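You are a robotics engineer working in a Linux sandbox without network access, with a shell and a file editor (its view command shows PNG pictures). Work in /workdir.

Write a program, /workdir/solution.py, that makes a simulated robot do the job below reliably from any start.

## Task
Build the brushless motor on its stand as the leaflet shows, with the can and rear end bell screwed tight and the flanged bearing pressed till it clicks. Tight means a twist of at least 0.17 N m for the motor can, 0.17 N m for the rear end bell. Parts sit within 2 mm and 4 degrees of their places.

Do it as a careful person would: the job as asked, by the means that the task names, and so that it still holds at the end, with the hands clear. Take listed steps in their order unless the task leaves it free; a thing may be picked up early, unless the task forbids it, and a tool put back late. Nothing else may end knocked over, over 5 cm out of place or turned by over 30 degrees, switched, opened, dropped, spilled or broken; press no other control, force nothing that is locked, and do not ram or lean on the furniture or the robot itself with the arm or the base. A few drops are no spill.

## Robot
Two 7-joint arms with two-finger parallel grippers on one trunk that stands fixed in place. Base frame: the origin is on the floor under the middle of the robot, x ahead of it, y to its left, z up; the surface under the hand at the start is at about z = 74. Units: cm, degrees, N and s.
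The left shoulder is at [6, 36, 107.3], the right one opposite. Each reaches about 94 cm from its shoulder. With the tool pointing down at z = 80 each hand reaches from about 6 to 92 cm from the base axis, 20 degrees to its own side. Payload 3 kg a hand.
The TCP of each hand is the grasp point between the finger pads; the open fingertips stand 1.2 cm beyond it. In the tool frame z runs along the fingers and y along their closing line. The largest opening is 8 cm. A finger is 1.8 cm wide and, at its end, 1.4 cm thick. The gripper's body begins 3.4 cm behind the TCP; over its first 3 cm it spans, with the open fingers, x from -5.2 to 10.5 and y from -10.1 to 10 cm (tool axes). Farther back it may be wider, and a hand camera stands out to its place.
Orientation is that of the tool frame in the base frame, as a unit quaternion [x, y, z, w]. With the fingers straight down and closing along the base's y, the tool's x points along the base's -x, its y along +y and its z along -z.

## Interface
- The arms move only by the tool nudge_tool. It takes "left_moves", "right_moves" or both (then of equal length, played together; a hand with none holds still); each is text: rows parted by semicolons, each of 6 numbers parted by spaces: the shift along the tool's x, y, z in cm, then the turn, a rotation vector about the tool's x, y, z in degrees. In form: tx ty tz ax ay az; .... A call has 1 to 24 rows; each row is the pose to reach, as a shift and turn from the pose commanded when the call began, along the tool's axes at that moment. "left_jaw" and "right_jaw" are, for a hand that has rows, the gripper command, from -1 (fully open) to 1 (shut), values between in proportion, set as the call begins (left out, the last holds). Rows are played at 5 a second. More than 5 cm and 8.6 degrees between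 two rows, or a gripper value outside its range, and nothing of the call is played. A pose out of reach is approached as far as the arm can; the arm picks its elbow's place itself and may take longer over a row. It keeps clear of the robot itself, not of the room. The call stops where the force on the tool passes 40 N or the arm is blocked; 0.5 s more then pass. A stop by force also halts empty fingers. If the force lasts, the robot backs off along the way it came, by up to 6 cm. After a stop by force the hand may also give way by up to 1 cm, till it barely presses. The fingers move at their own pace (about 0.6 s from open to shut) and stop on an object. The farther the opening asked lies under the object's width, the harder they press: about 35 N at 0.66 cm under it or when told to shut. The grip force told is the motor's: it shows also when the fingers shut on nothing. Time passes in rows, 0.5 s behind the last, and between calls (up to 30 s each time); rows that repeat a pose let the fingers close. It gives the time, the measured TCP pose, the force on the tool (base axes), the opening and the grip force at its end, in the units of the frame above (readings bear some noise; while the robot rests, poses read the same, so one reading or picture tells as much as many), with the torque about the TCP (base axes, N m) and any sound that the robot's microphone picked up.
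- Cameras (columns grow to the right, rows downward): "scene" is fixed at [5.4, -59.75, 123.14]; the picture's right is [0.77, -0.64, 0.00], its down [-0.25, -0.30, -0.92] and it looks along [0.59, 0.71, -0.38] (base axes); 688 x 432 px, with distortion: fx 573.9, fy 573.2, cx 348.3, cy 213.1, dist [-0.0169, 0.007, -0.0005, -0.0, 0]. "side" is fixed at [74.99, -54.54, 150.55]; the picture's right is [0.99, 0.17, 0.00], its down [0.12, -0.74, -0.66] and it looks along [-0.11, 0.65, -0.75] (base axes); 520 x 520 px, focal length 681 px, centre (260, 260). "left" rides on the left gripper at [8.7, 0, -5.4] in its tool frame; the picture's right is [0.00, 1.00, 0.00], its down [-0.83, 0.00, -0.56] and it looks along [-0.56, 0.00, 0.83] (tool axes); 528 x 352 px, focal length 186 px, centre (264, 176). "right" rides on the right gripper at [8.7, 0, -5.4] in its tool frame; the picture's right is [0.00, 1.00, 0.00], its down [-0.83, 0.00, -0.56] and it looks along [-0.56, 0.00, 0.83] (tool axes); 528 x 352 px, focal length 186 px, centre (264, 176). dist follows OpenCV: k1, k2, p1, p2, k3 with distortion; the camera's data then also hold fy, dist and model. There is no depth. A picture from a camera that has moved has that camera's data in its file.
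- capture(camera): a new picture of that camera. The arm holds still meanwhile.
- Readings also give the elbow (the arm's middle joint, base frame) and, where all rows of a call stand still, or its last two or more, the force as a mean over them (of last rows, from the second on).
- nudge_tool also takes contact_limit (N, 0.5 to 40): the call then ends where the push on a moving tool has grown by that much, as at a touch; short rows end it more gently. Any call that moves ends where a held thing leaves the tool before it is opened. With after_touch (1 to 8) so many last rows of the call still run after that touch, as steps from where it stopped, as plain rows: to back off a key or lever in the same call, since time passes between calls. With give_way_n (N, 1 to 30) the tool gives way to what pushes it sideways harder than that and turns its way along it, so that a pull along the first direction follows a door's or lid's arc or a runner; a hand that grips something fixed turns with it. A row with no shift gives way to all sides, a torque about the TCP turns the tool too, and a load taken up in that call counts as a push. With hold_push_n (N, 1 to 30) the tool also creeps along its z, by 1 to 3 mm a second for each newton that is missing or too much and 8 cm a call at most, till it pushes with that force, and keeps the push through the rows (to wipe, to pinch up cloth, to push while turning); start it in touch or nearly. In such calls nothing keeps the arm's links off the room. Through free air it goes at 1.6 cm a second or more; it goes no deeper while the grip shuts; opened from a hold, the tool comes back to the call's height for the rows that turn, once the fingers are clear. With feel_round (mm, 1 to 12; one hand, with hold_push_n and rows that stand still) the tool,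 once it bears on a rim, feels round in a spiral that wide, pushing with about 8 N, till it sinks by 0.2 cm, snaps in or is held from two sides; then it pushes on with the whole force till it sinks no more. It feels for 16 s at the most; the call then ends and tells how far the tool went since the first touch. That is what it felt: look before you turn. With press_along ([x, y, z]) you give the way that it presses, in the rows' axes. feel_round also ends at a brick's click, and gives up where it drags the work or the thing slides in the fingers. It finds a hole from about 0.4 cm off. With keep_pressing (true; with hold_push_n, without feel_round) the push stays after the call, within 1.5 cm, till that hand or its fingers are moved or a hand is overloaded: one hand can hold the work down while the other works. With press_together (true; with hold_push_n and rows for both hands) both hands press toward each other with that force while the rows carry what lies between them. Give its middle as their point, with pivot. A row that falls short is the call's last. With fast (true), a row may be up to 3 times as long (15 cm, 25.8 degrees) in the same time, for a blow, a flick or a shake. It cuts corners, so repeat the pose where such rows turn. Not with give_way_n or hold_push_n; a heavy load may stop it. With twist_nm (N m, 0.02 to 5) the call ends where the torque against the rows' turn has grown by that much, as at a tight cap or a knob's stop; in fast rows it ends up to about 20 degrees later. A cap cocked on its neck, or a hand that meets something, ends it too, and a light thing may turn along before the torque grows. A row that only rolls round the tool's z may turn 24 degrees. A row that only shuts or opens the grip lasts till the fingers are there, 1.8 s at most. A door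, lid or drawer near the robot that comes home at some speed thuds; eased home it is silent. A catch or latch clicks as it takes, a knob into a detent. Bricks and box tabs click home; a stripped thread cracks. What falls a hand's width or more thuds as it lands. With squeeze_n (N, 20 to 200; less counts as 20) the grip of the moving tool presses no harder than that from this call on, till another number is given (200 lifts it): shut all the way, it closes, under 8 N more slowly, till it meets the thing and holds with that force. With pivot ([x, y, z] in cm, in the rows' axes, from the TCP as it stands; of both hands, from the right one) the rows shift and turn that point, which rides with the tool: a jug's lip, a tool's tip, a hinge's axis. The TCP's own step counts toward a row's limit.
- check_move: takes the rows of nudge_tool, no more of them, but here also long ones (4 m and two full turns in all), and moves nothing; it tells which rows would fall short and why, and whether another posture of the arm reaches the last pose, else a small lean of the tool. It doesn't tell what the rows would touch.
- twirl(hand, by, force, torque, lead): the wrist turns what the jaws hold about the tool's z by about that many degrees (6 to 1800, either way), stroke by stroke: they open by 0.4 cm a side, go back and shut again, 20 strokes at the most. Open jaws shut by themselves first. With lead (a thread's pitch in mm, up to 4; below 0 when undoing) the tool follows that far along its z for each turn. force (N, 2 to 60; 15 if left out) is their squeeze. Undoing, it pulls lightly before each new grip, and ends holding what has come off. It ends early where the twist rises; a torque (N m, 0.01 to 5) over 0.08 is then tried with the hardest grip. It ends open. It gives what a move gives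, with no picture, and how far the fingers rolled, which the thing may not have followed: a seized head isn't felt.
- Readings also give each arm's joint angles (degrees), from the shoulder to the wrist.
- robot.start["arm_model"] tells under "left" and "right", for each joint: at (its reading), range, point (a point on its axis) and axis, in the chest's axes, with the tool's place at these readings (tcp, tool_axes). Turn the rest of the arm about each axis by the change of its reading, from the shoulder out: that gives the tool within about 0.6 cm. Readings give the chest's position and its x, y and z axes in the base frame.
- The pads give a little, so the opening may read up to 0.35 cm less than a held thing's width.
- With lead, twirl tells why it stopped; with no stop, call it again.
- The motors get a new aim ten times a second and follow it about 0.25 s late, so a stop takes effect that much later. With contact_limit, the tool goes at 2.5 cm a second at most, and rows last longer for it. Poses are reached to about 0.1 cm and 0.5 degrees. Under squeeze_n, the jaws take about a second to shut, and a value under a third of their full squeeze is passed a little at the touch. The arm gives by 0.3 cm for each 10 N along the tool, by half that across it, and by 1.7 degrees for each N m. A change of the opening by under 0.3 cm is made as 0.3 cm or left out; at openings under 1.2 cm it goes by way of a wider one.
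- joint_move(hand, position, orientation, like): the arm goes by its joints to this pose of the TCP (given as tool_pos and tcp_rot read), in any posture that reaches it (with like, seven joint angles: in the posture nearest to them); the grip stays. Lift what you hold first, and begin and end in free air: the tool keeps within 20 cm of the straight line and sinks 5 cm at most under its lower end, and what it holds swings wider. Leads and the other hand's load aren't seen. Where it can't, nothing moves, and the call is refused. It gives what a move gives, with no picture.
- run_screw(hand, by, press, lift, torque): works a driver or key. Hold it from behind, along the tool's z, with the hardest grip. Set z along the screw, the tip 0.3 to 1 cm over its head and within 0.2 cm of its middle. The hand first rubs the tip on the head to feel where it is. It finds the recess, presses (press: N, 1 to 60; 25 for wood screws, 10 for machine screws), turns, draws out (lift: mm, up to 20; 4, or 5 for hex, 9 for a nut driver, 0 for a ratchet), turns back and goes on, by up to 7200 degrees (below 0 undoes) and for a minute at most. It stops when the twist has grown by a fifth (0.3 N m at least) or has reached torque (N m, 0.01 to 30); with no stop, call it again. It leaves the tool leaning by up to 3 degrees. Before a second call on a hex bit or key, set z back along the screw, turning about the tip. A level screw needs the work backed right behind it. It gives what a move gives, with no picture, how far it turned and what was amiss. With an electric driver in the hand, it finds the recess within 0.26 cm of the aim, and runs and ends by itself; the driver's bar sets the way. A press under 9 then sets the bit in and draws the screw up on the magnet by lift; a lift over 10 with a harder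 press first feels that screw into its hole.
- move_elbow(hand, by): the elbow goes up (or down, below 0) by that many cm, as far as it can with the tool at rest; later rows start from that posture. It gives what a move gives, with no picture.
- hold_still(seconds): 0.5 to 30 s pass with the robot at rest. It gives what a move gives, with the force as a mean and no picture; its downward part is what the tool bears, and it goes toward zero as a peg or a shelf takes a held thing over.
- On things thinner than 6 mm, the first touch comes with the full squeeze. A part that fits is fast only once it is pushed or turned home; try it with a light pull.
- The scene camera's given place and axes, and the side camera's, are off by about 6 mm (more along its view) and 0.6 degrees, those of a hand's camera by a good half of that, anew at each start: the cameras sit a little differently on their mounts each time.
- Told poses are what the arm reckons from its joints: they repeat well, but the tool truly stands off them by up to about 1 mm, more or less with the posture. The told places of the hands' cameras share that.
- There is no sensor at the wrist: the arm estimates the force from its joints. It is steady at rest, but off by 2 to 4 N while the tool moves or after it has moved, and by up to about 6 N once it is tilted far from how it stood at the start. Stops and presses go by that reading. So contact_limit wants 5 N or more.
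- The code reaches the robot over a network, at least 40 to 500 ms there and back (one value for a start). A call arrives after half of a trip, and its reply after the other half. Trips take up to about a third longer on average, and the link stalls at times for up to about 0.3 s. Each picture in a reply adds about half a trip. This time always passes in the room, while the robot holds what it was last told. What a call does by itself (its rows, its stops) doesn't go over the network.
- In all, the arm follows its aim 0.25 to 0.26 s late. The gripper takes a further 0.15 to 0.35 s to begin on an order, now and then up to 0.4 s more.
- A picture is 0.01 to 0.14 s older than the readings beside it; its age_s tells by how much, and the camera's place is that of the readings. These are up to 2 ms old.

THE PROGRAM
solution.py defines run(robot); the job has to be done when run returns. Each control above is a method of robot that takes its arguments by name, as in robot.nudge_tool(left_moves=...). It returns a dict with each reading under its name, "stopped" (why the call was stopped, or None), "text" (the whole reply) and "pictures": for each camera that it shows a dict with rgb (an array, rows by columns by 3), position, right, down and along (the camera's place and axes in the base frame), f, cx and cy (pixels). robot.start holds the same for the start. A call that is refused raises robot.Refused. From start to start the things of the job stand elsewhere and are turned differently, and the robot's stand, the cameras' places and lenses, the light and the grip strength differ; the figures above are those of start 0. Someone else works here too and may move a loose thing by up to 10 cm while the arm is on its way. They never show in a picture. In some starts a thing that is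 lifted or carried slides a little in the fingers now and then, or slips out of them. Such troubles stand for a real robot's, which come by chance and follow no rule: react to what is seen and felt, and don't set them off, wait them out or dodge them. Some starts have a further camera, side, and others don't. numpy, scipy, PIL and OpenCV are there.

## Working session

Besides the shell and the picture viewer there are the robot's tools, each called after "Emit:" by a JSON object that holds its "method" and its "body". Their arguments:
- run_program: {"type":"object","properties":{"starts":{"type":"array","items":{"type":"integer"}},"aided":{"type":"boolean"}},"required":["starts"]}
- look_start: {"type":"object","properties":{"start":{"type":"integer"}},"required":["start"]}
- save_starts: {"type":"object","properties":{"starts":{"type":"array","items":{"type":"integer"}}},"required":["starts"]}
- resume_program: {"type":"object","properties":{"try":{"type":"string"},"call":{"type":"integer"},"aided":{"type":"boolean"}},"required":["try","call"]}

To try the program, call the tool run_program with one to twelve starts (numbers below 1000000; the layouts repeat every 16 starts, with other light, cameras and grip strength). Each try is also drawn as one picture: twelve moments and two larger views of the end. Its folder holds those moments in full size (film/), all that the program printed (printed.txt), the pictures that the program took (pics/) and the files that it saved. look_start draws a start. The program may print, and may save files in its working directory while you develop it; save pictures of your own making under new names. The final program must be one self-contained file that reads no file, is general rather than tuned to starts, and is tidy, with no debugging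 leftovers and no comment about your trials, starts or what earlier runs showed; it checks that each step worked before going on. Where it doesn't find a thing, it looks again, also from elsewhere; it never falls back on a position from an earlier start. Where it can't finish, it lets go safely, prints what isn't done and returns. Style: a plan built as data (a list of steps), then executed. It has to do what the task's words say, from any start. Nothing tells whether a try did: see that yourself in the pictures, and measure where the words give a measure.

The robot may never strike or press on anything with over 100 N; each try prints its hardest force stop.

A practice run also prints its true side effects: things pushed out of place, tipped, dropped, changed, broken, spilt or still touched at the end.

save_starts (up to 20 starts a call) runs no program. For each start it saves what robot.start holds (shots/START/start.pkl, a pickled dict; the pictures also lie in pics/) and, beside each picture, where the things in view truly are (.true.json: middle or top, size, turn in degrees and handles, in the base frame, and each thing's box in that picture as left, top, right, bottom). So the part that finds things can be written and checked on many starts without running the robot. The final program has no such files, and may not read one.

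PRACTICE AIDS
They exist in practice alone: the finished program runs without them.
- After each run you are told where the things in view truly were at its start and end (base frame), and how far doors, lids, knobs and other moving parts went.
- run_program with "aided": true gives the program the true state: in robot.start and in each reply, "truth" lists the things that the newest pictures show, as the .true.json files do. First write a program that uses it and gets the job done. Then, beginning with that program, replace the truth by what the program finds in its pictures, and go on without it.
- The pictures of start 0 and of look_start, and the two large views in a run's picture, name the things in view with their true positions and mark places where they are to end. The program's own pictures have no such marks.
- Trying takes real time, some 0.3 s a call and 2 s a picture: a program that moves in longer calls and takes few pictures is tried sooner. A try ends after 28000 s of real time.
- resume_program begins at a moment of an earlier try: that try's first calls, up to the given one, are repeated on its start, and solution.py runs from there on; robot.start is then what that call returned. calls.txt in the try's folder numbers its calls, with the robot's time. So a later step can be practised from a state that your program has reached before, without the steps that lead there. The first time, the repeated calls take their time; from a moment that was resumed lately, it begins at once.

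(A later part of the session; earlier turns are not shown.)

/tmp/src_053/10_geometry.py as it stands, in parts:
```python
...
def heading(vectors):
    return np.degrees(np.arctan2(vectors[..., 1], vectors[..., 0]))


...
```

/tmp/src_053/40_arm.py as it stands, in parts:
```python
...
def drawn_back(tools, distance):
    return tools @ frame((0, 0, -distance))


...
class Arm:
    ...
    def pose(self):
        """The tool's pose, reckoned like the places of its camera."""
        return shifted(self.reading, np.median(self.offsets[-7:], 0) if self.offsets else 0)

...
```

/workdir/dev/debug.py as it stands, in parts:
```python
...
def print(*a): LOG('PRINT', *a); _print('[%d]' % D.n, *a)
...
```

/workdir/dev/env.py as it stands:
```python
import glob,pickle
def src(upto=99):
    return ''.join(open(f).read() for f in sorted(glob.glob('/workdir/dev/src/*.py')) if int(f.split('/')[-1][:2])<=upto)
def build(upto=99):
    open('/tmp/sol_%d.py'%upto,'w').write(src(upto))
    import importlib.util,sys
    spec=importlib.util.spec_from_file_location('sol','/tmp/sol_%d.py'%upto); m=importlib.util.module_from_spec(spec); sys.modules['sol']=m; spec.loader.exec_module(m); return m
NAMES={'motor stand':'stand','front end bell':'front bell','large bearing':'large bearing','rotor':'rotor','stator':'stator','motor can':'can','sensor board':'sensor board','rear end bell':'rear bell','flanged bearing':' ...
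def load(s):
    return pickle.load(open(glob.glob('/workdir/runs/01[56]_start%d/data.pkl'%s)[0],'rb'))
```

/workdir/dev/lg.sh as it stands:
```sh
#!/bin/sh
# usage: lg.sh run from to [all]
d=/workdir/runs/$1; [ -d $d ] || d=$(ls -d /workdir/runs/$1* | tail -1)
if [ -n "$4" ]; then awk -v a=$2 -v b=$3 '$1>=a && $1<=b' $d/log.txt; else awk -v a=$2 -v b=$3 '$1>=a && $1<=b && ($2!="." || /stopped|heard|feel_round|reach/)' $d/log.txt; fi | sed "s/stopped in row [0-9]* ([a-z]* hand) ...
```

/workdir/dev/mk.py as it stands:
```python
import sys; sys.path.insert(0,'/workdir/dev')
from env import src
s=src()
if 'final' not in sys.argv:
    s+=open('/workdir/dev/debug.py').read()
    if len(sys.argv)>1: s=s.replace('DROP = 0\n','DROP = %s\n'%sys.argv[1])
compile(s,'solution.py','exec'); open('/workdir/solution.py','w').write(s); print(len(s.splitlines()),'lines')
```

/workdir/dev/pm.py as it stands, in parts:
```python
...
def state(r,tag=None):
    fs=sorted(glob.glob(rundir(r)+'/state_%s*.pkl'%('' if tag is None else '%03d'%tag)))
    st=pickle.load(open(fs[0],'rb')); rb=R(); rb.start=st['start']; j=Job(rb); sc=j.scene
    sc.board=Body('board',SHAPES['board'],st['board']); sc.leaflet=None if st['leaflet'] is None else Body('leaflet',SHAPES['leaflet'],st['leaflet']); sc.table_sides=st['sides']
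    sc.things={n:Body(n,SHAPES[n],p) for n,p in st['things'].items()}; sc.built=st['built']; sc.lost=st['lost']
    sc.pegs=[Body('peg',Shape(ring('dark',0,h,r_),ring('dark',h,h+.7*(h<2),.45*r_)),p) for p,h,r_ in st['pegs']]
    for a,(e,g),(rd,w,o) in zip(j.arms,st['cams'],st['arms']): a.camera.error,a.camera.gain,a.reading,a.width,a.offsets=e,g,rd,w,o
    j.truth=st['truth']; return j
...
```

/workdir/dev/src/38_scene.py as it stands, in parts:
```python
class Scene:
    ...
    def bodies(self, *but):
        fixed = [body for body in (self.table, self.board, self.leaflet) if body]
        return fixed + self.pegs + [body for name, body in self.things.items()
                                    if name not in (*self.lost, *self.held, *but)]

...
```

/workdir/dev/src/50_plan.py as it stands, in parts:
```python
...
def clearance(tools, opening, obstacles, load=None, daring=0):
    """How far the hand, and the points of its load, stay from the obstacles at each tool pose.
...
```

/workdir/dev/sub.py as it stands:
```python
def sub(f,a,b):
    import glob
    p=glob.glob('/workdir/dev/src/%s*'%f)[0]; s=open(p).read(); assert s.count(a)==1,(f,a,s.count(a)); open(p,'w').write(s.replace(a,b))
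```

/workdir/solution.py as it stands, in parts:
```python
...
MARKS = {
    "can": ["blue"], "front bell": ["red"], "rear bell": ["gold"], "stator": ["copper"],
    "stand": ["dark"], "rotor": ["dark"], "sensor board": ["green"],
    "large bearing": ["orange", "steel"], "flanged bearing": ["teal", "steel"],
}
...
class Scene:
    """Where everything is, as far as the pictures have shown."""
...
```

Emit:
{"method": "resume_program", "body": {"try": "053_start86", "call": 210}}

```text
start 86: the program ran to its end; ended at 1332 s after 482 calls; force stops 0; side effects: none; picture: runs/057_start86/film.png
truly, at the start (base frame, cm): motor stand middle [66.6, -1.3, 76.7], turned 11.0 degrees; front end bell middle [57.0, -7.4, 75.6], turned -176.0 degrees; large bearing middle [74.0, 14.8, 75.7], turned -90.0 degrees; rotor middle [64.4, 7.4, 79.8], turned -90.0 degrees; stator middle [82.7, -7.8, 76.0], turned 89.0 degrees; sensor board middle [73.7, -19.2, 75.9], turned -90.0 degrees; motor can middle [56.8, 4.9, 77.3], turned -83.0 degrees; rear end bell middle [60.7, 15.7, 75.7], turned -35.0 degrees; flanged bearing middle [64.2, -19.1, 75.7], turned -90.0 degrees; blue parts board middle [66.3, -2.1, 75.6], turned -90.0 degrees; motor leaflet middle [95.5, -8.7, 87.3], turned -93.0 degrees
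truly, at the end (base frame, cm): motor stand middle [66.7, -1.3, 76.7], turned 10.0 degrees; front end bell middle [66.8, -1.3, 78.8], turned -172.0 degrees; rotor middle [66.8, -1.3, 81.6], turned -91.0 degrees; stator middle [66.8, -1.3, 82.0], turned 55.0 degrees; sensor board middle [66.8, -1.3, 85.5], turned -95.0 degrees; motor can middle [66.8, -1.3, 82.1], turned -115.0 degrees; rear end bell middle [66.8, -1.3, 85.5], turned -35.0 degrees; flanged bearing middle [66.8, -1.3, 86.5], turned -92.0 degrees
[23] Trouble: there is no way to take the stator
[44] Trouble: the fingers met something on the way to the stator
[482] The motor is built.
```

```bash
cd /workdir/dev; W=200 sh lg.sh 057 39 66 all; cat > t.py <<'E'
from pm import *
j=state('057_start86',44); sc=j.scene; a=j.arms[1]
print('leaflet',sc.leaflet.pose[:3,3],heading(sc.leaflet.pose[:3,1]),'board',sc.board.centre)
T=a.pose
for b in (0.4,0,-0.4,-0.8):
    t=drawn_back(T,b)[None]
    print(b,sorted((round(float(clearance(t,4.8,[o])[0]),2),o.name) for o in sc.bodies())[:4])
E
python t.py
```

```text
39 seek: lost set()
39 PICK stator right pitch 105 lean 23 to [ 56.23 -14.88 76.73] False
40 . r rows 24 {right_jaw: -0.2} [80.61, -13.49, 82.27] f [-0.8, 1.5, -0.3] mz -0.05 w 4.75  
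41 sight True stator est [ 83.14 -14. 76. ] tilt 90.4 [0.68/217]
42 . r rows 6 {cl: 8} [81.76, -13.72, 79.45] f [1.4, 0.5, 0.6] mz 0.01 w 4.75  
43 sight True stator est [ 83.09 -14.02 76.06] tilt 91.0 [0.62/197]
44 . r rows 6 {cl: 8} [82.63, -13.87, 77.26] f [4.3, 2.7, 0.4] mz -0.13 w 4.75  TOUCH; 
44 PRINT Trouble: the fingers met something on the way to the stator
44 ===== recover cpu 33
45 . r rows 1 {right_jaw: -0.49} [82.67, -13.99, 77.5] f [2.8, -0.4, 3.7] mz -0.09 w 5.89  
46 . r rows 5 {} [80.3, -13.34, 82.94] f [0.5, 1.7, -0.1] mz -0.08 w 5.93  
46 ===== put_in stator cpu 33
46 PICK stator right pitch 75 lean 15 to [ 56.23 -14.88 76.73] False
47 . r rows 5 {right_jaw: -0.2} [80.25, -15.41, 82.58] f [0.3, 1.1, 2.1] mz -0.01 w 4.84  
48 sight True stator est [ 83.15 -13.93 75.96] tilt 89.3 [0.70/209]
49 . r rows 7 {cl: 8} [81.07, -15.11, 79.62] f [1.0, 1.9, 0.4] mz -0.07 w 4.84  
50 sight True stator est [ 83.14 -13.97 76. ] tilt 89.0 [0.64/182]
51 . r rows 6 {cl: 8} [81.78, -14.98, 76.86] f [-0.3, 1.4, 1.8] mz 0.14 w 4.84  
52 sight True stator est [ 83.09 -13.98 76.04] tilt 89.3 [0.66/203]
53 . r rows 2 {} [81.78, -14.96, 76.82] f [-0.3, 0.2, 1.5] mz 0.1 w 4.84  
54 . r rows 1 {squeeze_n: 30, right_jaw: 1} [81.77, -14.96, 76.83] f [-0.2, 0.3, 1.6] mz 0.09 w 3.98  
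55 . r rows 4 {} [81.74, -14.96, 78.79] f [-0.3, 1.2, -2.7] mz -0.01 w 3.96  
56 . r rows 18 {} [57.16, -16.3, 79.95] f [1.8, 1.8, -1.4] mz -0.02 w 3.96  
57 load stator est [ 56.26 -14.86 79.19] tilt 90.0 hold [-1.44 -0. 1.17] [0.66/168]
58 . r rows 3 {} [57.15, -16.34, 78.41] f [0.7, 1.4, -1.6] mz 0.0 w 3.96  
59 . r rows 2 {} [57.14, -16.34, 78.55] f [1.2, 2.1, -2.3] mz -0.02 w 3.96  
60 . r rows 2 {} [57.04, -16.3, 78.46] f [0.0, 2.4, -2.0] mz 0.01 w 3.96  
61 . r rows 7 {cl: 6} [57.12, -16.32, 77.63] f [0.6, 0.6, -1.7] mz 0.05 w 3.98  TOUCH; 
62 . r rows 1 {right_jaw: -0.2} [57.13, -16.32, 77.64] f [1.2, 1.1, 0.7] mz 0.07 w 4.78  
63 . r rows 5 {} [57.87, -17.69, 83.43] f [-0.3, 1.6, 2.3] mz 0.16 w 4.78  
64 sight True stator est [ 56.36 -14.8 76.85] tilt 89.7 [0.84/204]
64 PICK stator right pitch 60 lean 30 to [ 56.23 -14.88 77.08] False
65 . r rows 5 {right_jaw: -0.45} [58.13, -17.79, 82.04] f [0.3, 1.4, 0.7] mz 0.13 w 5.79  
66 sight True stator est [ 56.38 -14.84 76.87] tilt 89.0 [0.75/198]
leaflet [86.01 -8.14 74.  ] 86.71422885852144 board [66.35 -2.22 74.76]
0.4 [(0.41, 'stator'), (0.53, 'board'), (1.29, 'table'), (1.37, 'leaflet')]
0 [(0.18, 'board'), (0.4, 'stator'), (0.93, 'table'), (1.05, 'leaflet')]
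-0.4 [(0.33, 'board'), (0.4, 'stator'), (0.56, 'table'), (0.73, 'leaflet')]
-0.8 [(0.19, 'table'), (0.4, 'stator'), (0.41, 'leaflet'), (0.49, 'board')]
```

```bash
cd /workdir/dev; python mk.py; cat >> ../solution.py <<'E'

_init = Scene.__init__
def init(sc):
    _init(sc)
    for n in sc.balks: sc.balks[n] = 0 if n == 'stand' else 2
Scene.__init__ = init
E
```

```text
2140 lines
```

Emit:
{"method": "run_program", "body": {"starts": [2,6,13], "aided": true}}

```text
start 2: the program ran to its end; ended at 1311 s after 706 calls; force stops 0; side effects: none; picture: runs/058_start2/film.png
truly, at the start (base frame, cm): motor stand middle [64.1, 1.4, 76.7], turned 53.0 degrees; front end bell middle [81.5, 17.3, 75.5], turned -19.0 degrees; large bearing middle [74.6, 25.6, 75.7], turned -91.0 degrees; rotor middle [65.0, 18.2, 79.8], turned -91.0 degrees; stator middle [61.9, 28.2, 77.2], turned 15.0 degrees; sensor board middle [74.2, -8.4, 75.9], turned -91.0 degrees; motor can middle [88.0, -3.4, 76.5], turned 132.0 degrees; rear end bell middle [56.7, 13.7, 75.7], turned -177.0 degrees; flanged bearing middle [64.7, -8.3, 75.7], turned -91.0 degrees; blue parts board middle [66.9, 8.7, 75.6], turned -91.0 degrees
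truly, at the end (base frame, cm): motor stand middle [64.2, 1.4, 76.7], turned 51.0 degrees; front end bell middle [64.2, 1.5, 78.8], turned -131.0 degrees; large bearing middle [64.2, 1.5, 79.5], turned -91.0 degrees; rotor middle [64.2, 1.5, 81.6], turned -87.0 degrees; stator middle [64.1, 1.5, 82.0], turned 10.0 degrees; sensor board middle [64.2, 1.4, 85.5], turned -95.0 degrees; motor can middle [64.2, 1.5, 82.1], turned 121.0 degrees; rear end bell middle [64.2, 1.5, 85.5], turned -176.0 degrees; flanged bearing middle [64.2, 1.5, 86.5], turned -91.0 degrees
[72] Trouble: the rotor slipped out of the fingers
[706] The motor is built.

start 6: the program ran to its end; ended at 1037 s after 517 calls; force stops 0; side effects: none; picture: runs/058_start6/film.png
truly, at the start (base frame, cm): motor stand middle [66.6, -1.3, 76.7], turned 11.0 degrees; front end bell middle [57.0, -7.5, 75.6], turned -176.0 degrees; large bearing middle [74.0, 14.8, 75.7], turned -90.0 degrees; rotor middle [64.4, 7.4, 79.8], turned -90.0 degrees; stator middle [82.7, -7.8, 76.0], turned 89.0 degrees; sensor board middle [73.7, -19.2, 75.9], turned -90.0 degrees; motor can middle [56.8, 4.9, 77.3], turned -83.0 degrees; rear end bell middle [60.7, 15.7, 75.7], turned -35.0 degrees; flanged bearing middle [64.2, -19.1, 75.7], turned -90.0 degrees; blue parts board middle [66.3, -2.1, 75.6], turned -90.0 degrees
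truly, at the end (base frame, cm): motor stand middle [66.6, -1.4, 76.7], turned 10.0 degrees; front end bell middle [66.6, -1.4, 78.8], turned -173.0 degrees; large bearing middle [66.6, -1.4, 79.5], turned -98.0 degrees; rotor middle [66.6, -1.4, 81.6], turned -93.0 degrees; stator middle [66.6, -1.4, 82.0], turned 52.0 degrees; sensor board middle [66.6, -1.4, 85.5], turned -91.0 degrees; motor can middle [66.6, -1.4, 82.1], turned -103.0 degrees; rear end bell middle [66.6, -1.4, 85.5], turned -40.0 degrees; flanged bearing middle [66.6, -1.4, 86.5], turned -95.0 degrees
[113] Trouble: the stator slipped out of the fingers
[517] The motor is built.

start 13: the program ran to its end; ended at 946 s after 529 calls; force stops 0; side effects: none; picture: runs/058_start13/film.png
truly, at the start (base frame, cm): motor stand middle [58.3, 31.4, 76.7], turned -139.0 degrees; front end bell middle [54.1, 18.0, 75.6], turned -61.0 degrees; large bearing middle [70.0, 32.7, 75.7], turned -80.0 degrees; rotor middle [62.0, 23.6, 79.8], turned -80.0 degrees; stator middle [72.4, 25.0, 77.2], turned -11.0 degrees; sensor board middle [76.1, -0.8, 75.9], turned -80.0 degrees; motor can middle [80.6, 10.2, 77.3], turned 60.0 degrees; rear end bell middle [58.3, 1.9, 75.7], turned 97.0 degrees; flanged bearing middle [66.7, -2.5, 75.7], turned -80.0 degrees; blue parts board middle [65.7, 14.6, 75.6], turned -80.0 degrees
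truly, at the end (base frame, cm): motor stand middle [58.3, 31.2, 76.7], turned -143.0 degrees; front end bell middle [58.2, 31.1, 78.8], turned -145.0 degrees; large bearing middle [58.2, 31.2, 79.5], turned -89.0 degrees; rotor middle [58.2, 31.2, 81.6], turned -79.0 degrees; stator middle [58.2, 31.2, 82.0], turned -19.0 degrees; sensor board middle [58.2, 31.1, 85.5], turned -88.0 degrees; motor can middle [58.2, 31.1, 82.1], turned -121.0 degrees; rear end bell middle [58.2, 31.1, 85.5], turned 98.0 degrees; flanged bearing middle [58.2, 31.1, 86.5], turned -86.0 degrees
[331] Trouble: the sensor board lies otherwise than it seemed to
[336] Trouble: the sensor board lies otherwise than it seemed to
[529] The motor is built.
```

```bash
cd /workdir/dev; for d in ../runs/*_start{6,22,38,54,70,86}; do [ -f $d/printed.txt ] && echo "$(basename $d): $(grep -c 'stator slipped' $d/printed.txt) $(grep -h 'PICK stator' $d/log.txt 2>/dev/null | head -1 | cut -c1-70)"; done | sort | tail -16; W=170 sh lg.sh 058_start6 98 116 all; W=170 sh lg.sh 058_start2 60 74 all; grep -n "" ../runs/053_start86/calls.txt | sed -n 100,125p | cut -c1-60 | tr '\n' ';'
```

```text
015_start6: 0 
024_start6: 0 91 PICK stator right pitch 60 lean 29 to [ 56.1  -19.03  77.06] False
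029_start22: 0 81 PICK stator right pitch 105 lean 14 to [ 56.15 -14.83  76.74] False
035_start6: 2 84 PICK stator right pitch 60 lean 29 to [ 56.13 -14.78  77.07] False
039_start38: 0 77 PICK stator right pitch 60 lean 29 to [ 56.11 -14.8   77.06] False
041_start38: 0 
042_start38: 0 94 PICK stator right pitch 60 lean 29 to [ 56.11 -14.8   77.05] False
047_start54: 0 120 PICK stator right pitch 60 lean 29 to [ 56.15 -14.77  77.13] False
051_start54: 0 91 PICK stator right pitch 60 lean 29 to [ 56.15 -14.78  77.13] False
051_start70: 0 82 PICK stator right pitch 60 lean 29 to [ 56.24 -14.78  77.14] False
053_start86: 1 
054_start86: 0 113 PICK stator right pitch 60 lean 29 to [ 56.23 -14.87  77.09] False
055_start86: 0 
056_start86: 0 39 PICK stator right pitch 105 lean 23 to [ 56.23 -14.88  76.74] False
057_start86: 0 39 PICK stator right pitch 105 lean 23 to [ 56.23 -14.88  76.73] False
058_start6: 1 80 PICK stator right pitch 60 lean 29 to [ 56.13 -14.79  77.07] False
98 . r rows 1 {right_jaw: -0.2} [56.43, -15.26, 78.24] f [1.0, 0.4, -1.1] mz 0.03 w 4.75  
99 . r rows 5 {} [59.09, -19.82, 81.1] f [-0.4, 0.0, -2.2] mz -0.12 w 4.75  
100 sight True stator est [ 56.15 -14.75 77.12] tilt 0.0 ERR [ 0.05 -0.05 -0.08] tt 180 [0.68/202]
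100 PICK stator right pitch 0 lean 0 to [66.6 -1.3 82.54] True
101 . r rows 20 {right_jaw: -0.45} [57.66, -17.25, 84.95] f [-1.1, 0.5, -0.9] mz -0.06 w 5.75  
102 . r rows 20 {right_jaw: -0.45} [56.07, -14.74, 84.96] f [-0.5, 1.5, 0.0] mz -0.01 w 5.75  
103 sight True stator est [ 56.06 -14.73 77.13] tilt 0.0 ERR [-0.04 -0.03 -0.07] tt 180 [0.78/193]
104 . r rows 7 {cl: 8} [56.0, -14.61, 81.95] f [-0.9, 0.7, 0.9] mz 0.12 w 5.75  
105 sight True stator est [ 56.05 -14.74 77.15] tilt 0.0 ERR [-0.05 -0.04 -0.05] tt 180 [0.81/207]
106 . r rows 6 {cl: 8} [56.11, -14.73, 78.92] f [-0.1, 0.7, 0.5] mz 0.34 w 5.75  
107 sight True stator est [ 56.06 -14.74 77.17] tilt 0.0 ERR [-0.04 -0.04 -0.03] tt 180 [0.78/200]
108 . r rows 2 {} [55.97, -14.65, 79.04] f [0.3, 0.6, 0.4] mz 0.07 w 5.75  
109 . r rows 2 {} [56.08, -14.7, 78.94] f [0.0, 0.6, 0.5] mz 0.08 w 5.75  
110 . r rows 2 {} [55.94, -14.74, 79.05] f [-0.2, 0.2, 0.1] mz 0.08 w 5.75  
111 . r rows 1 {squeeze_n: 30, right_jaw: 1} [55.94, -14.72, 79.07] f [-0.4, 0.4, 0.4] mz 0.08 w 4.0  
112 . r rows 4 {} [55.96, -14.74, 80.99] f [-1.9, 0.2, -2.7] mz 0.01 w 4.0  
113 . r rows 13 {} [55.99, -14.75, 89.66] f [0.1, 0.8, 0.4] mz 0.04 w 0.0  the held thing left the tool; the commanded pose is now the measured one
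113 PRINT Trouble: the stator slipped out of the fingers
113 ===== recover cpu 62
113 LOST stator
114 . r rows 1 {right_jaw: 0.7} [55.98, -14.75, 89.64] f [-0.8, 1.0, -0.2] mz 0.09 w 1.2  
115 . r rows 3 {} [55.94, -14.8, 91.98] f [-1.9, 0.7, 0.0] mz 0.08 w 1.2  
115 ===== put_in stator cpu 62
116 . r rows 23 {right_jaw: -1.0} [62.26, -13.02, 92.07] f [-2.5, 1.3, 0.8] mz 0.14 w 7.97  
60 . l rows 5 {} [63.85, 1.51, 86.77] f [-0.3, 0.0, -2.6] mz 0.1 w 2.98  
61 motor True front bell est [64.13 1.51 78.84] tilt 0.0 ERR [0.03 0.11 0.04] tt 0 [0.74/126, 0.80/265]
61 SEATED True large bearing est [64.13 1.51 79.59] tilt 0.0 ERR [0.03 0.11 0.09] tt 0 [0.83/259] [64.1, 1.4, 79.5]
61 ===== put_in rotor cpu 42
61 PICK rotor left pitch 0 lean 0 to [64.13 1.51 82.14] True
62 . l rows 9 {left_jaw: 0.24} [64.98, 18.12, 87.99] f [-0.6, -0.5, -1.2] mz 0.18 w 2.98  
63 sight True rotor est [65.03 18.32 79.79] tilt 0.0 ERR [ 0.03 0.12 -0.01] tt 0 [0.86/125]
64 . l rows 6 {cl: 8} [64.98, 18.24, 85.01] f [0.0, -0.1, -0.8] mz 0.11 w 2.98  
65 sight True rotor est [65.04 18.31 79.78] tilt 0.0 ERR [ 0.04 0.11 -0.02] tt 0 [0.86/135]
66 . l rows 7 {cl: 8} [64.9, 18.35, 81.92] f [0.3, -0.8, 0.0] mz 0.0 w 2.98  
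67 sight True rotor est [65.04 18.31 79.79] tilt 0.0 ERR [ 0.04 0.11 -0.01] tt 0 [0.88/124]
68 . l rows 2 {} [64.88, 18.23, 81.97] f [0.1, -0.2, -0.2] mz 0.0 w 2.98  
69 . l rows 2 {} [64.99, 18.2, 82.05] f [0.1, -0.1, -0.5] mz -0.07 w 2.98  
70 . l rows 2 {} [64.99, 18.3, 81.95] f [0.2, -0.6, 0.0] mz -0.01 w 2.98  
71 . l rows 1 {squeeze_n: 30, left_jaw: 1} [64.94, 18.3, 81.95] f [-0.2, -0.6, -0.1] mz 0.11 w 2.26  
72 . l rows 6 {} [64.94, 18.32, 85.53] f [0.6, -1.3, -1.3] mz -0.19 w 0.95  the held thing left the tool; the commanded pose is now the measured one
72 PRINT Trouble: the rotor slipped out of the fingers
72 ===== recover cpu 47
72 LOST rotor
73 . l rows 1 {left_jaw: 0.46} [64.94, 18.33, 85.53] f [0.7, -1.4, -1.3] mz -0.19 w 2.11  
74 . l rows 6 {} [64.92, 18.33, 91.55] f [0.4, -0.8, -1.5] mz 0.03 w 2.11  
74 ===== put_in rotor cpu 47
100:100 223.1 s nudge_tool;101:101 227.2 s nudge_tool;102:102 228.2 s nudge_tool;103:103 230.0 s nudge_tool;104:104 230.1 s capture;105:105 237.8 s nudge_tool;106:106 238.9 s joint_move;107:107 242.2 s nudge_tool;108:108 245.2 s nudge_tool;109:109 245.3 s capture;110:110 247.3 s nudge_tool;111:111 247.4 s capture;112:112 249.5 s nudge_tool;113:113 249.6 s capture;114:114 251.0 s nudge_tool;115:115 252.0 s nudge_tool;116:116 253.6 s nudge_tool;117:117 255.0 s nudge_tool;118:118 257.1 s nudge_tool;119:119 258.1 s nudge_tool;120:120 259.9 s nudge_tool;121:121 262.1 s nudge_tool;122:122 262.2 s capture;123:123 266.1 s nudge_tool;124:124 266.2 s capture;125:125 270.4 s nudge_tool;
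```

```bash
cd /workdir/runs; for d in 04[0-9]_* 05[0-8]_*; do grep -H "slipped" $d/printed.txt | grep -v injected; done | sed 's/printed.txt://; s/Trouble: the//; s/slipped out of the fingers//'
```

```text
042_start37/[78]  front bell 
043_start40/[99]  stator 
043_start40/[128]  stator 
043_start42/[111]  stator 
043_start46/[56]  large bearing 
047_start46/[53]  large bearing 
047_start54/[36]  front bell 
048_start59/ front bell 
048_start59/ stator 
048_start60/ front bell 
048_start60/ can 
048_start60/ rear bell 
048_start61/ sensor board 
048_start62/ flanged bearing 
048_start62/ flanged bearing 
048_start63/ large bearing 
048_start68/ stator 
051_start49/[35]  front bell 
051_start49/[74]  front bell 
051_start49/[155]  stator 
051_start54/[164]  can 
051_start57/[270]  sensor board 
051_start69/[122]  stator 
051_start72/[60]  large bearing 
051_start72/[230]  rotor 
051_start72/[295]  can 
052_start80/[364]  rear bell 
052_start81/[36]  front bell 
052_start81/[119]  stator 
053_start86/ stator 
054_start86/[34]  front bell 
058_start2/[72]  rotor 
058_start6/[113]  stator 
```

```bash
cd /workdir/dev; python - <<'E'
from sub import sub
sub('38','''        self.balks = dict.fromkeys(MARKS, 0)
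''','''        self.balks = dict.fromkeys(MARKS, 0)  # how often in a row there was no way to take each thing
''')
E
python mk.py final; diff /tmp/solution_final_053.py ../solution.py; python -m pyflakes ../solution.py 2>/dev/null; awk 'length>135' ../solution.py | wc -l; cp ../solution.py /tmp/solution_final_059.py; cp -r src /tmp/src_059
```

```text
2040 lines
911a912
>         self.balks = dict.fromkeys(MARKS, 0)  # how often in a row there was no way to take each thing
1325a1327
>     opening: float = 0
1334,1337d1335
<     @property
<     def opening(self):
<         return opening_for(self.width)
< 
1346c1344
< def clearance(tools, opening, obstacles, load=None):
---
> def clearance(tools, opening, obstacles, load=None, daring=0):
1348,1349c1346,1347
<     The table and the board count as farther, since the fingertips have to go near them,
<     and the leaflet as nearer, since its place is less sure."""
---
>     The table and the board count as farther, since the fingertips have to go near them, and the
>     leaflet as nearer, since its place is less sure.  Daring lets the hand nearer to what stands on them."""
1361c1359,1360
<             least = np.minimum(least, gaps(body.shape, placed(to_body, hand.hull)) + (-0.3 if body.name == "leaflet" else 0.2))
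---
>             allowance = daring - 0.3 if body.name == "leaflet" else 0.2
>             least = np.minimum(least, gaps(body.shape, placed(to_body, hand.hull)) + allowance)
1365c1364
<                 least[near] = np.minimum(least[near], gaps(hand, placed(to_tool[near] @ body.pose, body.shape.hull)))
---
>                 least[near] = np.minimum(least[near], gaps(hand, placed(to_tool[near] @ body.pose, body.shape.hull)) + daring)
1371c1370
< def rate(arm, tools, opening, obstacles):
---
> def rate(arm, tools, opening, obstacles, daring=0):
1380c1379
<     for back in (0, 0.4 * HOVER, HOVER):
---
>     for back, weight in ((0, 0.4), (0.4, 0), (0.9, 0), (0.4 * HOVER, 0.4), (HOVER, 0.4)):
1382,1383c1381,1382
<         room = clearance(drawn_back(tools[open_to], back), opening, obstacles)
<         cost[open_to] += np.where(room > 0.25, 0.4 * np.maximum(1.5 - room, 0) ** 2, np.inf)
---
>         room = clearance(drawn_back(tools[open_to], back), opening, obstacles, daring=daring)
>         cost[open_to] += np.where(room > 0.25, weight * np.maximum(1.5 - room, 0) ** 2, np.inf)
1465c1464,1465
<     the goals.  Unless it is keyed, it may arrive turned any way about its axis."""
---
>     the goals.  Unless it is keyed, it may arrive turned any way about its axis.  For a thing
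>     that was too hemmed in to be taken, the fingers open less and keep less distance."""
1466a1467,1468
>     daring = min(0.15 * scene.balks[name], 0.45)
>     opening = width + 0.8 if daring else opening_for(width)
1471c1473
<         costs = rate(arm, tools, opening_for(width), scene.bodies()) + (askew / 30) ** 2 + 0.3 * (not arm.at_work)
---
>         costs = rate(arm, tools, opening, scene.bodies(), daring) + (askew / 30) ** 2 + 0.3 * (not arm.at_work)
1484c1486
<             best = Move(totals.min(), arm, symmetry, grasp, width, goals[totals.argmin()])
---
>             best = Move(totals.min(), arm, symmetry, grasp, width, opening, goals[totals.argmin()])
1594,1595c1596,1597
<     goal = goals[costs.argmin()]
<     return Move(0, arm, frame(), grasp, 2 * SHAPES[name].radius, goal, origin=goal)
---
>     goal, width = goals[costs.argmin()], 2 * SHAPES[name].radius
>     return Move(0, arm, frame(), grasp, width, opening_for(width), goal, origin=goal)
1749a1752
>         self.scene.balks[name] = 0
1751a1755,1761
>     def balk(self, name):
>         """Give up on a part for now; it is looked at afresh, and reached for more narrowly."""
>         if name not in self.scene.held:
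>             self.scene.lose(name)
>             self.scene.balks[name] += 1
>         raise Trouble(f"there is no way to take the {name}")
> 
1789c1799
<             raise Trouble(f"there is no way to lift the {name}")
---
>             self.balk(name)
1839,1841c1849
<         if name not in self.scene.held:
<             self.scene.lose(name)
<         raise Trouble(f"there is no way to take the {name}")
---
>         self.balk(name)
0
```

Emit:
{"method": "run_program", "body": {"starts": [96,97,98,99,100,101,102,103,104,105,106,107]}}

```text
start 96: the program ran to its end; ended at 1014 s after 608 calls; force stops 0; side effects: none; picture: runs/059_start96/film.png
truly, at the start (base frame, cm): motor stand middle [48.2, -5.7, 76.7], turned 50.0 degrees; front end bell middle [60.2, 5.3, 75.6], turned 7.0 degrees; large bearing middle [66.7, 21.6, 75.7], turned -88.0 degrees; rotor middle [57.5, 13.8, 79.8], turned -88.0 degrees; stator middle [67.4, 3.9, 77.2], turned -51.0 degrees; sensor board middle [67.7, -12.4, 75.9], turned -88.0 degrees; motor can middle [78.6, -16.0, 76.5], turned 14.0 degrees; rear end bell middle [74.8, 15.9, 75.4], turned 122.0 degrees; flanged bearing middle [58.2, -12.7, 75.7], turned -88.0 degrees; blue parts board middle [59.7, 4.4, 75.6], turned -88.0 degrees
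truly, at the end (base frame, cm): motor stand middle [48.3, -5.6, 76.7], turned 47.0 degrees; front end bell middle [48.4, -5.5, 78.8], turned 44.0 degrees; large bearing middle [48.3, -5.5, 79.5], turned -94.0 degrees; rotor middle [48.3, -5.5, 81.6], turned -96.0 degrees; stator middle [48.3, -5.5, 82.0], turned -73.0 degrees; sensor board middle [48.3, -5.5, 85.5], turned -94.0 degrees; motor can middle [48.4, -5.5, 82.1], turned 61.0 degrees; rear end bell middle [48.4, -5.5, 85.5], turned 152.0 degrees; flanged bearing middle [48.4, -5.5, 86.5], turned -93.0 degrees
Trouble: the front bell slipped out of the fingers
Trouble: the large bearing slipped out of the fingers
Trouble: the stator slipped out of the fingers
The motor is built.

start 97: the program ran to its end; ended at 1124 s after 646 calls; force stops 0; side effects: none; picture: runs/059_start97/film.png
truly, at the start (base frame, cm): motor stand middle [58.1, 0.6, 76.7], turned 95.0 degrees; front end bell middle [48.9, 14.2, 75.6], turned 177.0 degrees; large bearing middle [54.9, 10.7, 75.7], turned -89.0 degrees; rotor middle [45.5, 3.1, 79.8], turned -89.0 degrees; stator middle [39.0, -12.6, 77.2], turned 52.0 degrees; sensor board middle [55.5, -23.3, 75.9], turned -89.0 degrees; motor can middle [60.4, -15.4, 77.3], turned -1.0 degrees; rear end bell middle [38.7, -21.2, 75.7], turned -127.0 degrees; flanged bearing middle [46.0, -23.4, 75.7], turned -89.0 degrees; blue parts board middle [47.7, -6.4, 75.6], turned -89.0 degrees; motor leaflet middle [79.5, -11.4, 87.3], turned -91.0 degrees
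truly, at the end (base frame, cm): motor stand middle [58.1, 0.5, 76.7], turned 93.0 degrees; front end bell middle [58.1, 0.5, 78.8], turned 91.0 degrees; large bearing middle [58.2, 0.5, 79.5], turned -99.0 degrees; rotor middle [58.2, 0.5, 81.6], turned -91.0 degrees; stator middle [58.2, 0.5, 82.0], turned 46.0 degrees; sensor board middle [58.2, 0.5, 85.5], turned -92.0 degrees; motor can middle [58.1, 0.5, 82.1], turned 102.0 degrees; rear end bell middle [58.1, 0.5, 85.5], turned -129.0 degrees; flanged bearing middle [58.1, 0.5, 86.5], turned -85.0 degrees
Trouble: the rotor slipped out of the fingers
Trouble: the rear bell is not where it was
The motor is built.

start 98: the program ran to its end; ended at 811 s after 471 calls; force stops 0; side effects: none; picture: runs/059_start98/film.png
truly, at the start (base frame, cm): motor stand middle [64.1, 1.4, 76.7], turned 53.0 degrees; front end bell middle [81.5, 17.3, 75.5], turned -19.0 degrees; large bearing middle [74.6, 25.6, 75.7], turned -91.0 degrees; rotor middle [65.0, 18.2, 79.8], turned -91.0 degrees; stator middle [61.9, 28.2, 77.2], turned 15.0 degrees; sensor board middle [74.2, -8.4, 75.9], turned -91.0 degrees; motor can middle [88.0, -3.5, 76.5], turned 132.0 degrees; rear end bell middle [56.7, 13.7, 75.7], turned -177.0 degrees; flanged bearing middle [64.7, -8.3, 75.7], turned -91.0 degrees; blue parts board middle [66.9, 8.7, 75.6], turned -91.0 degrees
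truly, at the end (base frame, cm): motor stand middle [64.2, 1.4, 76.7], turned 52.0 degrees; front end bell middle [64.2, 1.4, 78.8], turned -130.0 degrees; large bearing middle [64.2, 1.4, 79.5], turned -89.0 degrees; rotor middle [64.3, 1.4, 81.6], turned -88.0 degrees; stator middle [64.3, 1.4, 82.0], turned 11.0 degrees; sensor board middle [64.3, 1.4, 85.5], turned -92.0 degrees; motor can middle [64.2, 1.4, 82.1], turned 92.0 degrees; rear end bell middle [64.2, 1.4, 85.5], turned -173.0 degrees; flanged bearing middle [64.2, 1.4, 86.5], turned -91.0 degrees
The motor is built.

start 99: the program ran to its end; ended at 713 s after 421 calls; force stops 0; side effects: none; picture: runs/059_start99/film.png
truly, at the start (base frame, cm): motor stand middle [59.5, -8.0, 76.7], turned 56.0 degrees; front end bell middle [59.0, 2.5, 75.6], turned 9.0 degrees; large bearing middle [77.6, 27.1, 75.7], turned -89.0 degrees; rotor middle [68.2, 19.5, 79.8], turned -89.0 degrees; stator middle [65.8, 30.3, 77.2], turned 140.0 degrees; sensor board middle [78.0, -6.9, 75.9], turned -89.0 degrees; motor can middle [60.9, 13.5, 77.3], turned 135.0 degrees; rear end bell middle [85.2, -9.2, 75.4], turned 0.0 degrees; flanged bearing middle [68.5, -7.0, 75.7], turned -89.0 degrees; blue parts board middle [70.3, 10.0, 75.6], turned -89.0 degrees
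truly, at the end (base frame, cm): motor stand middle [59.6, -8.0, 76.7], turned 53.0 degrees; front end bell middle [59.6, -8.0, 78.8], turned 50.0 degrees; large bearing middle [59.6, -7.9, 79.5], turned -98.0 degrees; rotor middle [59.6, -7.9, 81.6], turned -92.0 degrees; stator middle [59.6, -7.9, 82.0], turned 136.0 degrees; sensor board middle [59.6, -7.9, 85.5], turned -92.0 degrees; motor can middle [59.6, -8.0, 82.1], turned -130.0 degrees; rear end bell middle [59.6, -8.0, 85.5], turned -63.0 degrees; flanged bearing middle [59.6, -8.0, 86.5], turned -90.0 degrees
The motor is built.

start 100: the program ran to its end; ended at 743 s after 429 calls; force stops 0; side effects: none; picture: runs/059_start100/film.png
truly, at the start (base frame, cm): motor stand middle [50.2, -9.0, 76.7], turned -77.0 degrees; front end bell middle [73.9, 18.1, 75.6], turned -136.0 degrees; large bearing middle [67.7, 25.2, 75.7], turned -91.0 degrees; rotor middle [58.1, 17.8, 79.8], turned -91.0 degrees; stator middle [49.9, 27.0, 77.2], turned 116.0 degrees; sensor board middle [67.3, -8.8, 75.9], turned -91.0 degrees; motor can middle [76.3, 23.5, 76.9], turned -78.0 degrees; rear end bell middle [75.3, 6.7, 75.4], turned -116.0 degrees; flanged bearing middle [57.8, -8.7, 75.7], turned -91.0 degrees; blue parts board middle [60.0, 8.2, 75.6], turned -91.0 degrees; motor leaflet middle [93.2, 2.6, 87.3], turned -89.0 degrees
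truly, at the end (base frame, cm): motor stand middle [50.1, -9.1, 76.7], turned -79.0 degrees; front end bell middle [50.1, -9.1, 78.8], turned -81.0 degrees; large bearing middle [50.1, -9.1, 79.5], turned -93.0 degrees; rotor middle [50.1, -9.1, 81.6], turned -91.0 degrees; stator middle [50.0, -9.2, 82.0], turned 111.0 degrees; sensor board middle [50.1, -9.1, 85.5], turned -90.0 degrees; motor can middle [50.1, -9.1, 82.1], turned -45.0 degrees; rear end bell middle [50.1, -9.1, 85.5], turned -102.0 degrees; flanged bearing middle [50.1, -9.1, 86.5], turned -92.0 degrees
The motor is built.

start 101: the program ran to its end; ended at 866 s after 457 calls; force stops 0; side effects: none; picture: runs/059_start101/film.png
truly, at the start (base frame, cm): motor stand middle [75.7, 7.5, 76.7], turned -89.0 degrees; front end bell middle [64.7, 9.5, 75.6], turned 168.0 degrees; large bearing middle [77.8, 24.6, 75.7], turned -89.0 degrees; rotor middle [68.5, 16.8, 79.8], turned -89.0 degrees; stator middle [59.9, 24.1, 77.2], turned 82.0 degrees; sensor board middle [78.6, -9.4, 75.9], turned -89.0 degrees; motor can middle [89.3, 24.3, 76.5], turned 24.0 degrees; rear end bell middle [61.4, -4.1, 75.7], turned 18.0 degrees; flanged bearing middle [69.1, -9.7, 75.7], turned -89.0 degrees; blue parts board middle [70.7, 7.4, 75.6], turned -89.0 degrees
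truly, at the end (base frame, cm): motor stand middle [75.8, 7.2, 76.7], turned -90.0 degrees; front end bell middle [75.8, 7.2, 78.8], turned 87.0 degrees; large bearing middle [75.8, 7.2, 79.5], turned -87.0 degrees; rotor middle [75.8, 7.2, 81.6], turned -95.0 degrees; stator middle [75.7, 7.2, 82.0], turned 76.0 degrees; sensor board middle [75.7, 7.2, 85.5], turned -93.0 degrees; motor can middle [75.8, 7.2, 82.1], turned -52.0 degrees; rear end bell middle [75.8, 7.2, 85.5], turned 12.0 degrees; flanged bearing middle [75.8, 7.2, 86.5], turned -89.0 degrees
The motor is built.

start 102: the program ran to its end; ended at 1023 s after 535 calls; force stops 0; side effects: none; picture: runs/059_start102/film.png
truly, at the start (base frame, cm): motor stand middle [66.6, -1.3, 76.7], turned 11.0 degrees; front end bell middle [57.0, -7.4, 75.6], turned -176.0 degrees; large bearing middle [74.0, 14.8, 75.7], turned -90.0 degrees; rotor middle [64.4, 7.4, 79.8], turned -90.0 degrees; stator middle [82.7, -7.8, 76.0], turned 89.0 degrees; sensor board middle [73.7, -19.2, 75.9], turned -90.0 degrees; motor can middle [56.8, 4.9, 77.3], turned -83.0 degrees; rear end bell middle [60.7, 15.7, 75.7], turned -35.0 degrees; flanged bearing middle [64.2, -19.1, 75.7], turned -90.0 degrees; blue parts board middle [66.3, -2.1, 75.6], turned -90.0 degrees; motor leaflet middle [95.5, -8.7, 87.3], turned -93.0 degrees
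truly, at the end (base frame, cm): motor stand middle [66.7, -1.3, 76.7], turned 10.0 degrees; front end bell middle [66.8, -1.3, 78.8], turned -173.0 degrees; large bearing middle [66.8, -1.2, 79.5], turned -90.0 degrees; rotor middle [66.8, -1.2, 81.6], turned -98.0 degrees; stator middle [66.7, -1.2, 82.0], turned 40.0 degrees; sensor board middle [66.8, -1.2, 85.5], turned -91.0 degrees; motor can middle [66.8, -1.3, 82.1], turned -95.0 degrees; rear end bell middle [66.8, -1.3, 85.5], turned -34.0 degrees; flanged bearing middle [66.8, -1.3, 86.5], turned -91.0 degrees
Trouble: the front bell is not where it was
The motor is built.

start 103: the program ran to its end; ended at 88 s after 25 calls; force stops 0; side effects: none; picture: runs/059_start103/film.png
truly, at the start (base frame, cm): motor stand middle [80.2, -6.2, 76.7], turned -140.0 degrees; front end bell middle [60.6, -3.7, 75.6], turned 180.0 degrees; large bearing middle [76.2, 15.2, 75.7], turned -90.0 degrees; rotor middle [66.7, 7.7, 79.8], turned -90.0 degrees; stator middle [84.1, 14.8, 76.9], turned 100.0 degrees; sensor board middle [76.2, -18.8, 75.9], turned -90.0 degrees; motor can middle [58.3, 6.9, 77.3], turned -16.0 degrees; rear end bell middle [67.6, -2.3, 75.7], turned 174.0 degrees; flanged bearing middle [66.7, -18.8, 75.7], turned -90.0 degrees; blue parts board middle [68.7, -1.8, 75.6], turned -90.0 degrees
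truly, at the end (base frame, cm): motor stand middle [80.2, -6.2, 76.7], turned -140.0 degrees; front end bell middle [60.6, -3.7, 75.6], turned 180.0 degrees; large bearing middle [76.2, 15.2, 75.7], turned -90.0 degrees; rotor middle [66.7, 7.7, 79.8], turned -90.0 degrees; stator middle [84.1, 14.8, 76.9], turned 100.0 degrees; sensor board middle [76.2, -18.8, 75.9], turned -90.0 degrees; motor can middle [58.3, 6.9, 77.3], turned -16.0 degrees; rear end bell middle [67.6, -2.3, 75.7], turned 174.0 degrees; flanged bearing middle [66.7, -18.8, 75.7], turned -90.0 degrees
Trouble: no arm can work over the stand
Trouble: no arm can work over the stand
Trouble: no arm can work over the stand
Trouble: no arm can work over the stand
Trouble: no arm can work over the stand
Trouble: no arm can work over the stand
Trouble: no arm can work over the stand
Trouble: no arm can work over the stand
Not done: get at the stand; set the front end bell in the stand; put in the large bearing; put in the rotor; lower the stator over it; put on the motor can; screw the motor can tight; lay the sensor board on; put on the rear end bell; screw the rear end bell tight; put in the flanged bearing; press the flanged bearing till it clicks; take the hands away

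start 104: the program ran to its end; ended at 778 s after 485 calls; force stops 0; side effects: none; picture: runs/059_start104/film.png
truly, at the start (base frame, cm): motor stand middle [55.4, -4.2, 76.7], turned 45.0 degrees; front end bell middle [80.6, 8.0, 75.3], turned -154.0 degrees; large bearing middle [71.4, 16.2, 75.7], turned -80.0 degrees; rotor middle [63.3, 7.2, 79.8], turned -80.0 degrees; stator middle [57.9, 15.7, 77.2], turned -107.0 degrees; sensor board middle [77.2, -17.3, 75.9], turned -80.0 degrees; motor can middle [70.7, 4.8, 77.3], turned 142.0 degrees; rear end bell middle [57.0, -15.1, 75.7], turned -66.0 degrees; flanged bearing middle [67.8, -18.9, 75.7], turned -80.0 degrees; blue parts board middle [66.9, -1.9, 75.6], turned -80.0 degrees
truly, at the end (base frame, cm): motor stand middle [55.5, -4.1, 76.7], turned 42.0 degrees; front end bell middle [55.6, -4.0, 78.8], turned -140.0 degrees; large bearing middle [55.6, -4.0, 79.5], turned -83.0 degrees; rotor middle [55.6, -4.0, 81.6], turned -78.0 degrees; stator middle [55.5, -4.0, 82.0], turned -109.0 degrees; sensor board middle [55.6, -3.9, 85.5], turned -80.0 degrees; motor can middle [55.6, -4.0, 82.1], turned -54.0 degrees; rear end bell middle [55.6, -4.0, 85.5], turned -63.0 degrees; flanged bearing middle [55.6, -4.0, 86.5], turned -84.0 degrees
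The motor is built.

start 105: the program ran to its end; ended at 932 s after 536 calls; force stops 0; side effects: none; picture: runs/059_start105/film.png
truly, at the start (base frame, cm): motor stand middle [46.7, -5.8, 76.7], turned 72.0 degrees; front end bell middle [74.2, 11.8, 75.6], turned -27.0 degrees; large bearing middle [69.0, 20.4, 75.7], turned -98.0 degrees; rotor middle [58.5, 14.4, 79.8], turned -98.0 degrees; stator middle [66.0, 12.6, 77.2], turned 78.0 degrees; sensor board middle [64.1, -13.2, 75.9], turned -98.0 degrees; motor can middle [73.7, 1.2, 77.1], turned -30.0 degrees; rear end bell middle [51.9, 9.3, 75.7], turned -4.0 degrees; flanged bearing middle [54.7, -11.8, 75.7], turned -98.0 degrees; blue parts board middle [59.1, 4.7, 75.6], turned -98.0 degrees
truly, at the end (base frame, cm): motor stand middle [46.7, -5.8, 76.7], turned 70.0 degrees; front end bell middle [46.6, -5.9, 78.8], turned -113.0 degrees; large bearing middle [46.6, -5.9, 79.5], turned -99.0 degrees; rotor middle [46.7, -5.9, 81.6], turned -106.0 degrees; stator middle [46.6, -5.9, 82.0], turned 60.0 degrees; sensor board middle [46.6, -5.9, 85.5], turned -97.0 degrees; motor can middle [46.6, -5.9, 82.1], turned -137.0 degrees; rear end bell middle [46.6, -5.9, 85.5], turned -6.0 degrees; flanged bearing middle [46.6, -5.9, 86.5], turned -98.0 degrees
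Trouble: the stator is not where it was
The motor is built.

start 106: the program ran to its end; ended at 1027 s after 530 calls; force stops 0; side effects: none; picture: runs/059_start106/film.png
truly, at the start (base frame, cm): motor stand middle [73.2, 5.1, 76.7], turned -30.0 degrees; front end bell middle [57.6, 29.6, 75.6], turned 176.0 degrees; large bearing middle [75.4, 30.3, 75.7], turned -97.0 degrees; rotor middle [65.1, 24.0, 79.8], turned -97.0 degrees; stator middle [68.9, 39.9, 76.0], turned -1.0 degrees; sensor board middle [71.3, -3.4, 75.9], turned -97.0 degrees; motor can middle [80.5, 23.2, 77.3], turned -175.0 degrees; rear end bell middle [60.9, 8.7, 75.7], turned -79.0 degrees; flanged bearing middle [61.9, -2.3, 75.7], turned -97.0 degrees; blue parts board middle [65.9, 14.4, 75.6], turned -97.0 degrees
truly, at the end (base frame, cm): motor stand middle [73.3, 5.2, 76.7], turned -32.0 degrees; front end bell middle [73.3, 5.2, 78.8], turned 146.0 degrees; large bearing middle [73.3, 5.2, 79.5], turned -94.0 degrees; rotor middle [73.3, 5.2, 81.6], turned -101.0 degrees; stator middle [73.3, 5.3, 82.0], turned -49.0 degrees; sensor board middle [73.4, 5.2, 85.5], turned -95.0 degrees; motor can middle [73.3, 5.2, 82.1], turned 75.0 degrees; rear end bell middle [73.3, 5.2, 85.5], turned -80.0 degrees; flanged bearing middle [73.3, 5.2, 86.5], turned -98.0 degrees
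Trouble: the front bell slipped out of the fingers
The motor is built.

start 107: the program ran to its end; ended at 1041 s after 596 calls; force stops 0; side effects: none; picture: runs/059_start107/film.png
truly, at the start (base frame, cm): motor stand middle [67.2, -3.3, 76.7], turned -2.0 degrees; front end bell middle [57.5, 16.2, 75.5], turned 90.0 degrees; large bearing middle [72.1, 12.2, 75.7], turned -89.0 degrees; rotor middle [62.8, 4.5, 79.8], turned -89.0 degrees; stator middle [54.5, 2.1, 77.2], turned 49.0 degrees; sensor board middle [72.9, -21.8, 75.9], turned -89.0 degrees; motor can middle [68.7, -14.2, 77.3], turned 107.0 degrees; rear end bell middle [57.8, -9.5, 75.7], turned 103.0 degrees; flanged bearing middle [63.4, -22.0, 75.7], turned -89.0 degrees; blue parts board middle [65.0, -5.0, 75.6], turned -89.0 degrees; motor leaflet middle [91.0, -2.3, 87.3], turned -91.0 degrees
truly, at the end (base frame, cm): motor stand middle [67.3, -3.2, 76.7], turned -4.0 degrees; front end bell middle [67.3, -3.2, 78.8], turned 173.0 degrees; large bearing middle [67.3, -3.2, 79.5], turned -89.0 degrees; rotor middle [67.3, -3.2, 81.6], turned -95.0 degrees; stator middle [67.3, -3.2, 82.0], turned 46.0 degrees; sensor board middle [67.3, -3.1, 85.5], turned -90.0 degrees; motor can middle [67.3, -3.2, 82.1], turned 62.0 degrees; rear end bell middle [67.3, -3.2, 85.5], turned 104.0 degrees; flanged bearing middle [67.3, -3.2, 86.5], turned -89.0 degrees
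The motor is built.
```

```bash
cd /workdir/dev; python mk.py; ls -d ../runs/*_start{7,23,39,55,71,87} | xargs -n1 basename | tr '\n' ' '; grep -H "PICK stand" ../runs/*/log.txt | cut -c9-120
```

```text
2140 lines
016_start7 024_start7 029_start23 035_start7 036_start7 039_start39 047_start55 051_start71 053_start87 024_start7/log.txt:22 PICK stand right pitch 15 lean 15 to [76.47 -8.27 76.65] False
029_start23/log.txt:23 PICK stand right pitch 15 lean 15 to [76.54 -8.49 76.75] False
035_start7/log.txt:23 PICK stand right pitch 15 lean 15 to [76.46 -8.28 76.66] False
036_start7/log.txt:23 PICK stand right pitch 15 lean 15 to [76.47 -8.29 76.66] False
039_start39/log.txt:23 PICK stand right pitch 15 lean 15 to [76.42 -8.5  76.69] False
047_start55/log.txt:23 PICK stand right pitch 15 lean 15 to [76.37 -8.52 76.68] False
051_start71/log.txt:23 PICK stand right pitch 15 lean 15 to [76.38 -8.4  76.71] False
```

Emit:
{"method": "run_program", "body": {"starts": [103], "aided": true}}

```text
start 103: the program ran to its end; ended at 920 s after 541 calls; force stops 0; side effects: none; picture: runs/060_start103/film.png
truly, at the start (base frame, cm): motor stand middle [80.2, -6.2, 76.7], turned -140.0 degrees; front end bell middle [60.6, -3.7, 75.6], turned 180.0 degrees; large bearing middle [76.2, 15.2, 75.7], turned -90.0 degrees; rotor middle [66.7, 7.7, 79.8], turned -90.0 degrees; stator middle [84.1, 14.8, 76.9], turned 100.0 degrees; sensor board middle [76.2, -18.8, 75.9], turned -90.0 degrees; motor can middle [58.3, 6.9, 77.3], turned -16.0 degrees; rear end bell middle [67.6, -2.3, 75.7], turned 174.0 degrees; flanged bearing middle [66.7, -18.8, 75.7], turned -90.0 degrees; blue parts board middle [68.7, -1.8, 75.6], turned -90.0 degrees
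truly, at the end (base frame, cm): motor stand middle [76.4, -3.9, 76.7], turned -143.0 degrees; front end bell middle [76.5, -3.9, 78.8], turned -145.0 degrees; large bearing middle [76.5, -3.9, 79.5], turned -75.0 degrees; rotor middle [76.5, -3.9, 81.6], turned -93.0 degrees; stator middle [76.5, -3.9, 82.0], turned 114.0 degrees; sensor board middle [76.5, -3.9, 85.5], turned -93.0 degrees; motor can middle [76.5, -3.9, 82.1], turned -153.0 degrees; rear end bell middle [76.5, -3.9, 85.5], turned 174.0 degrees; flanged bearing middle [76.5, -3.9, 86.5], turned -94.0 degrees
[541] The motor is built.
```

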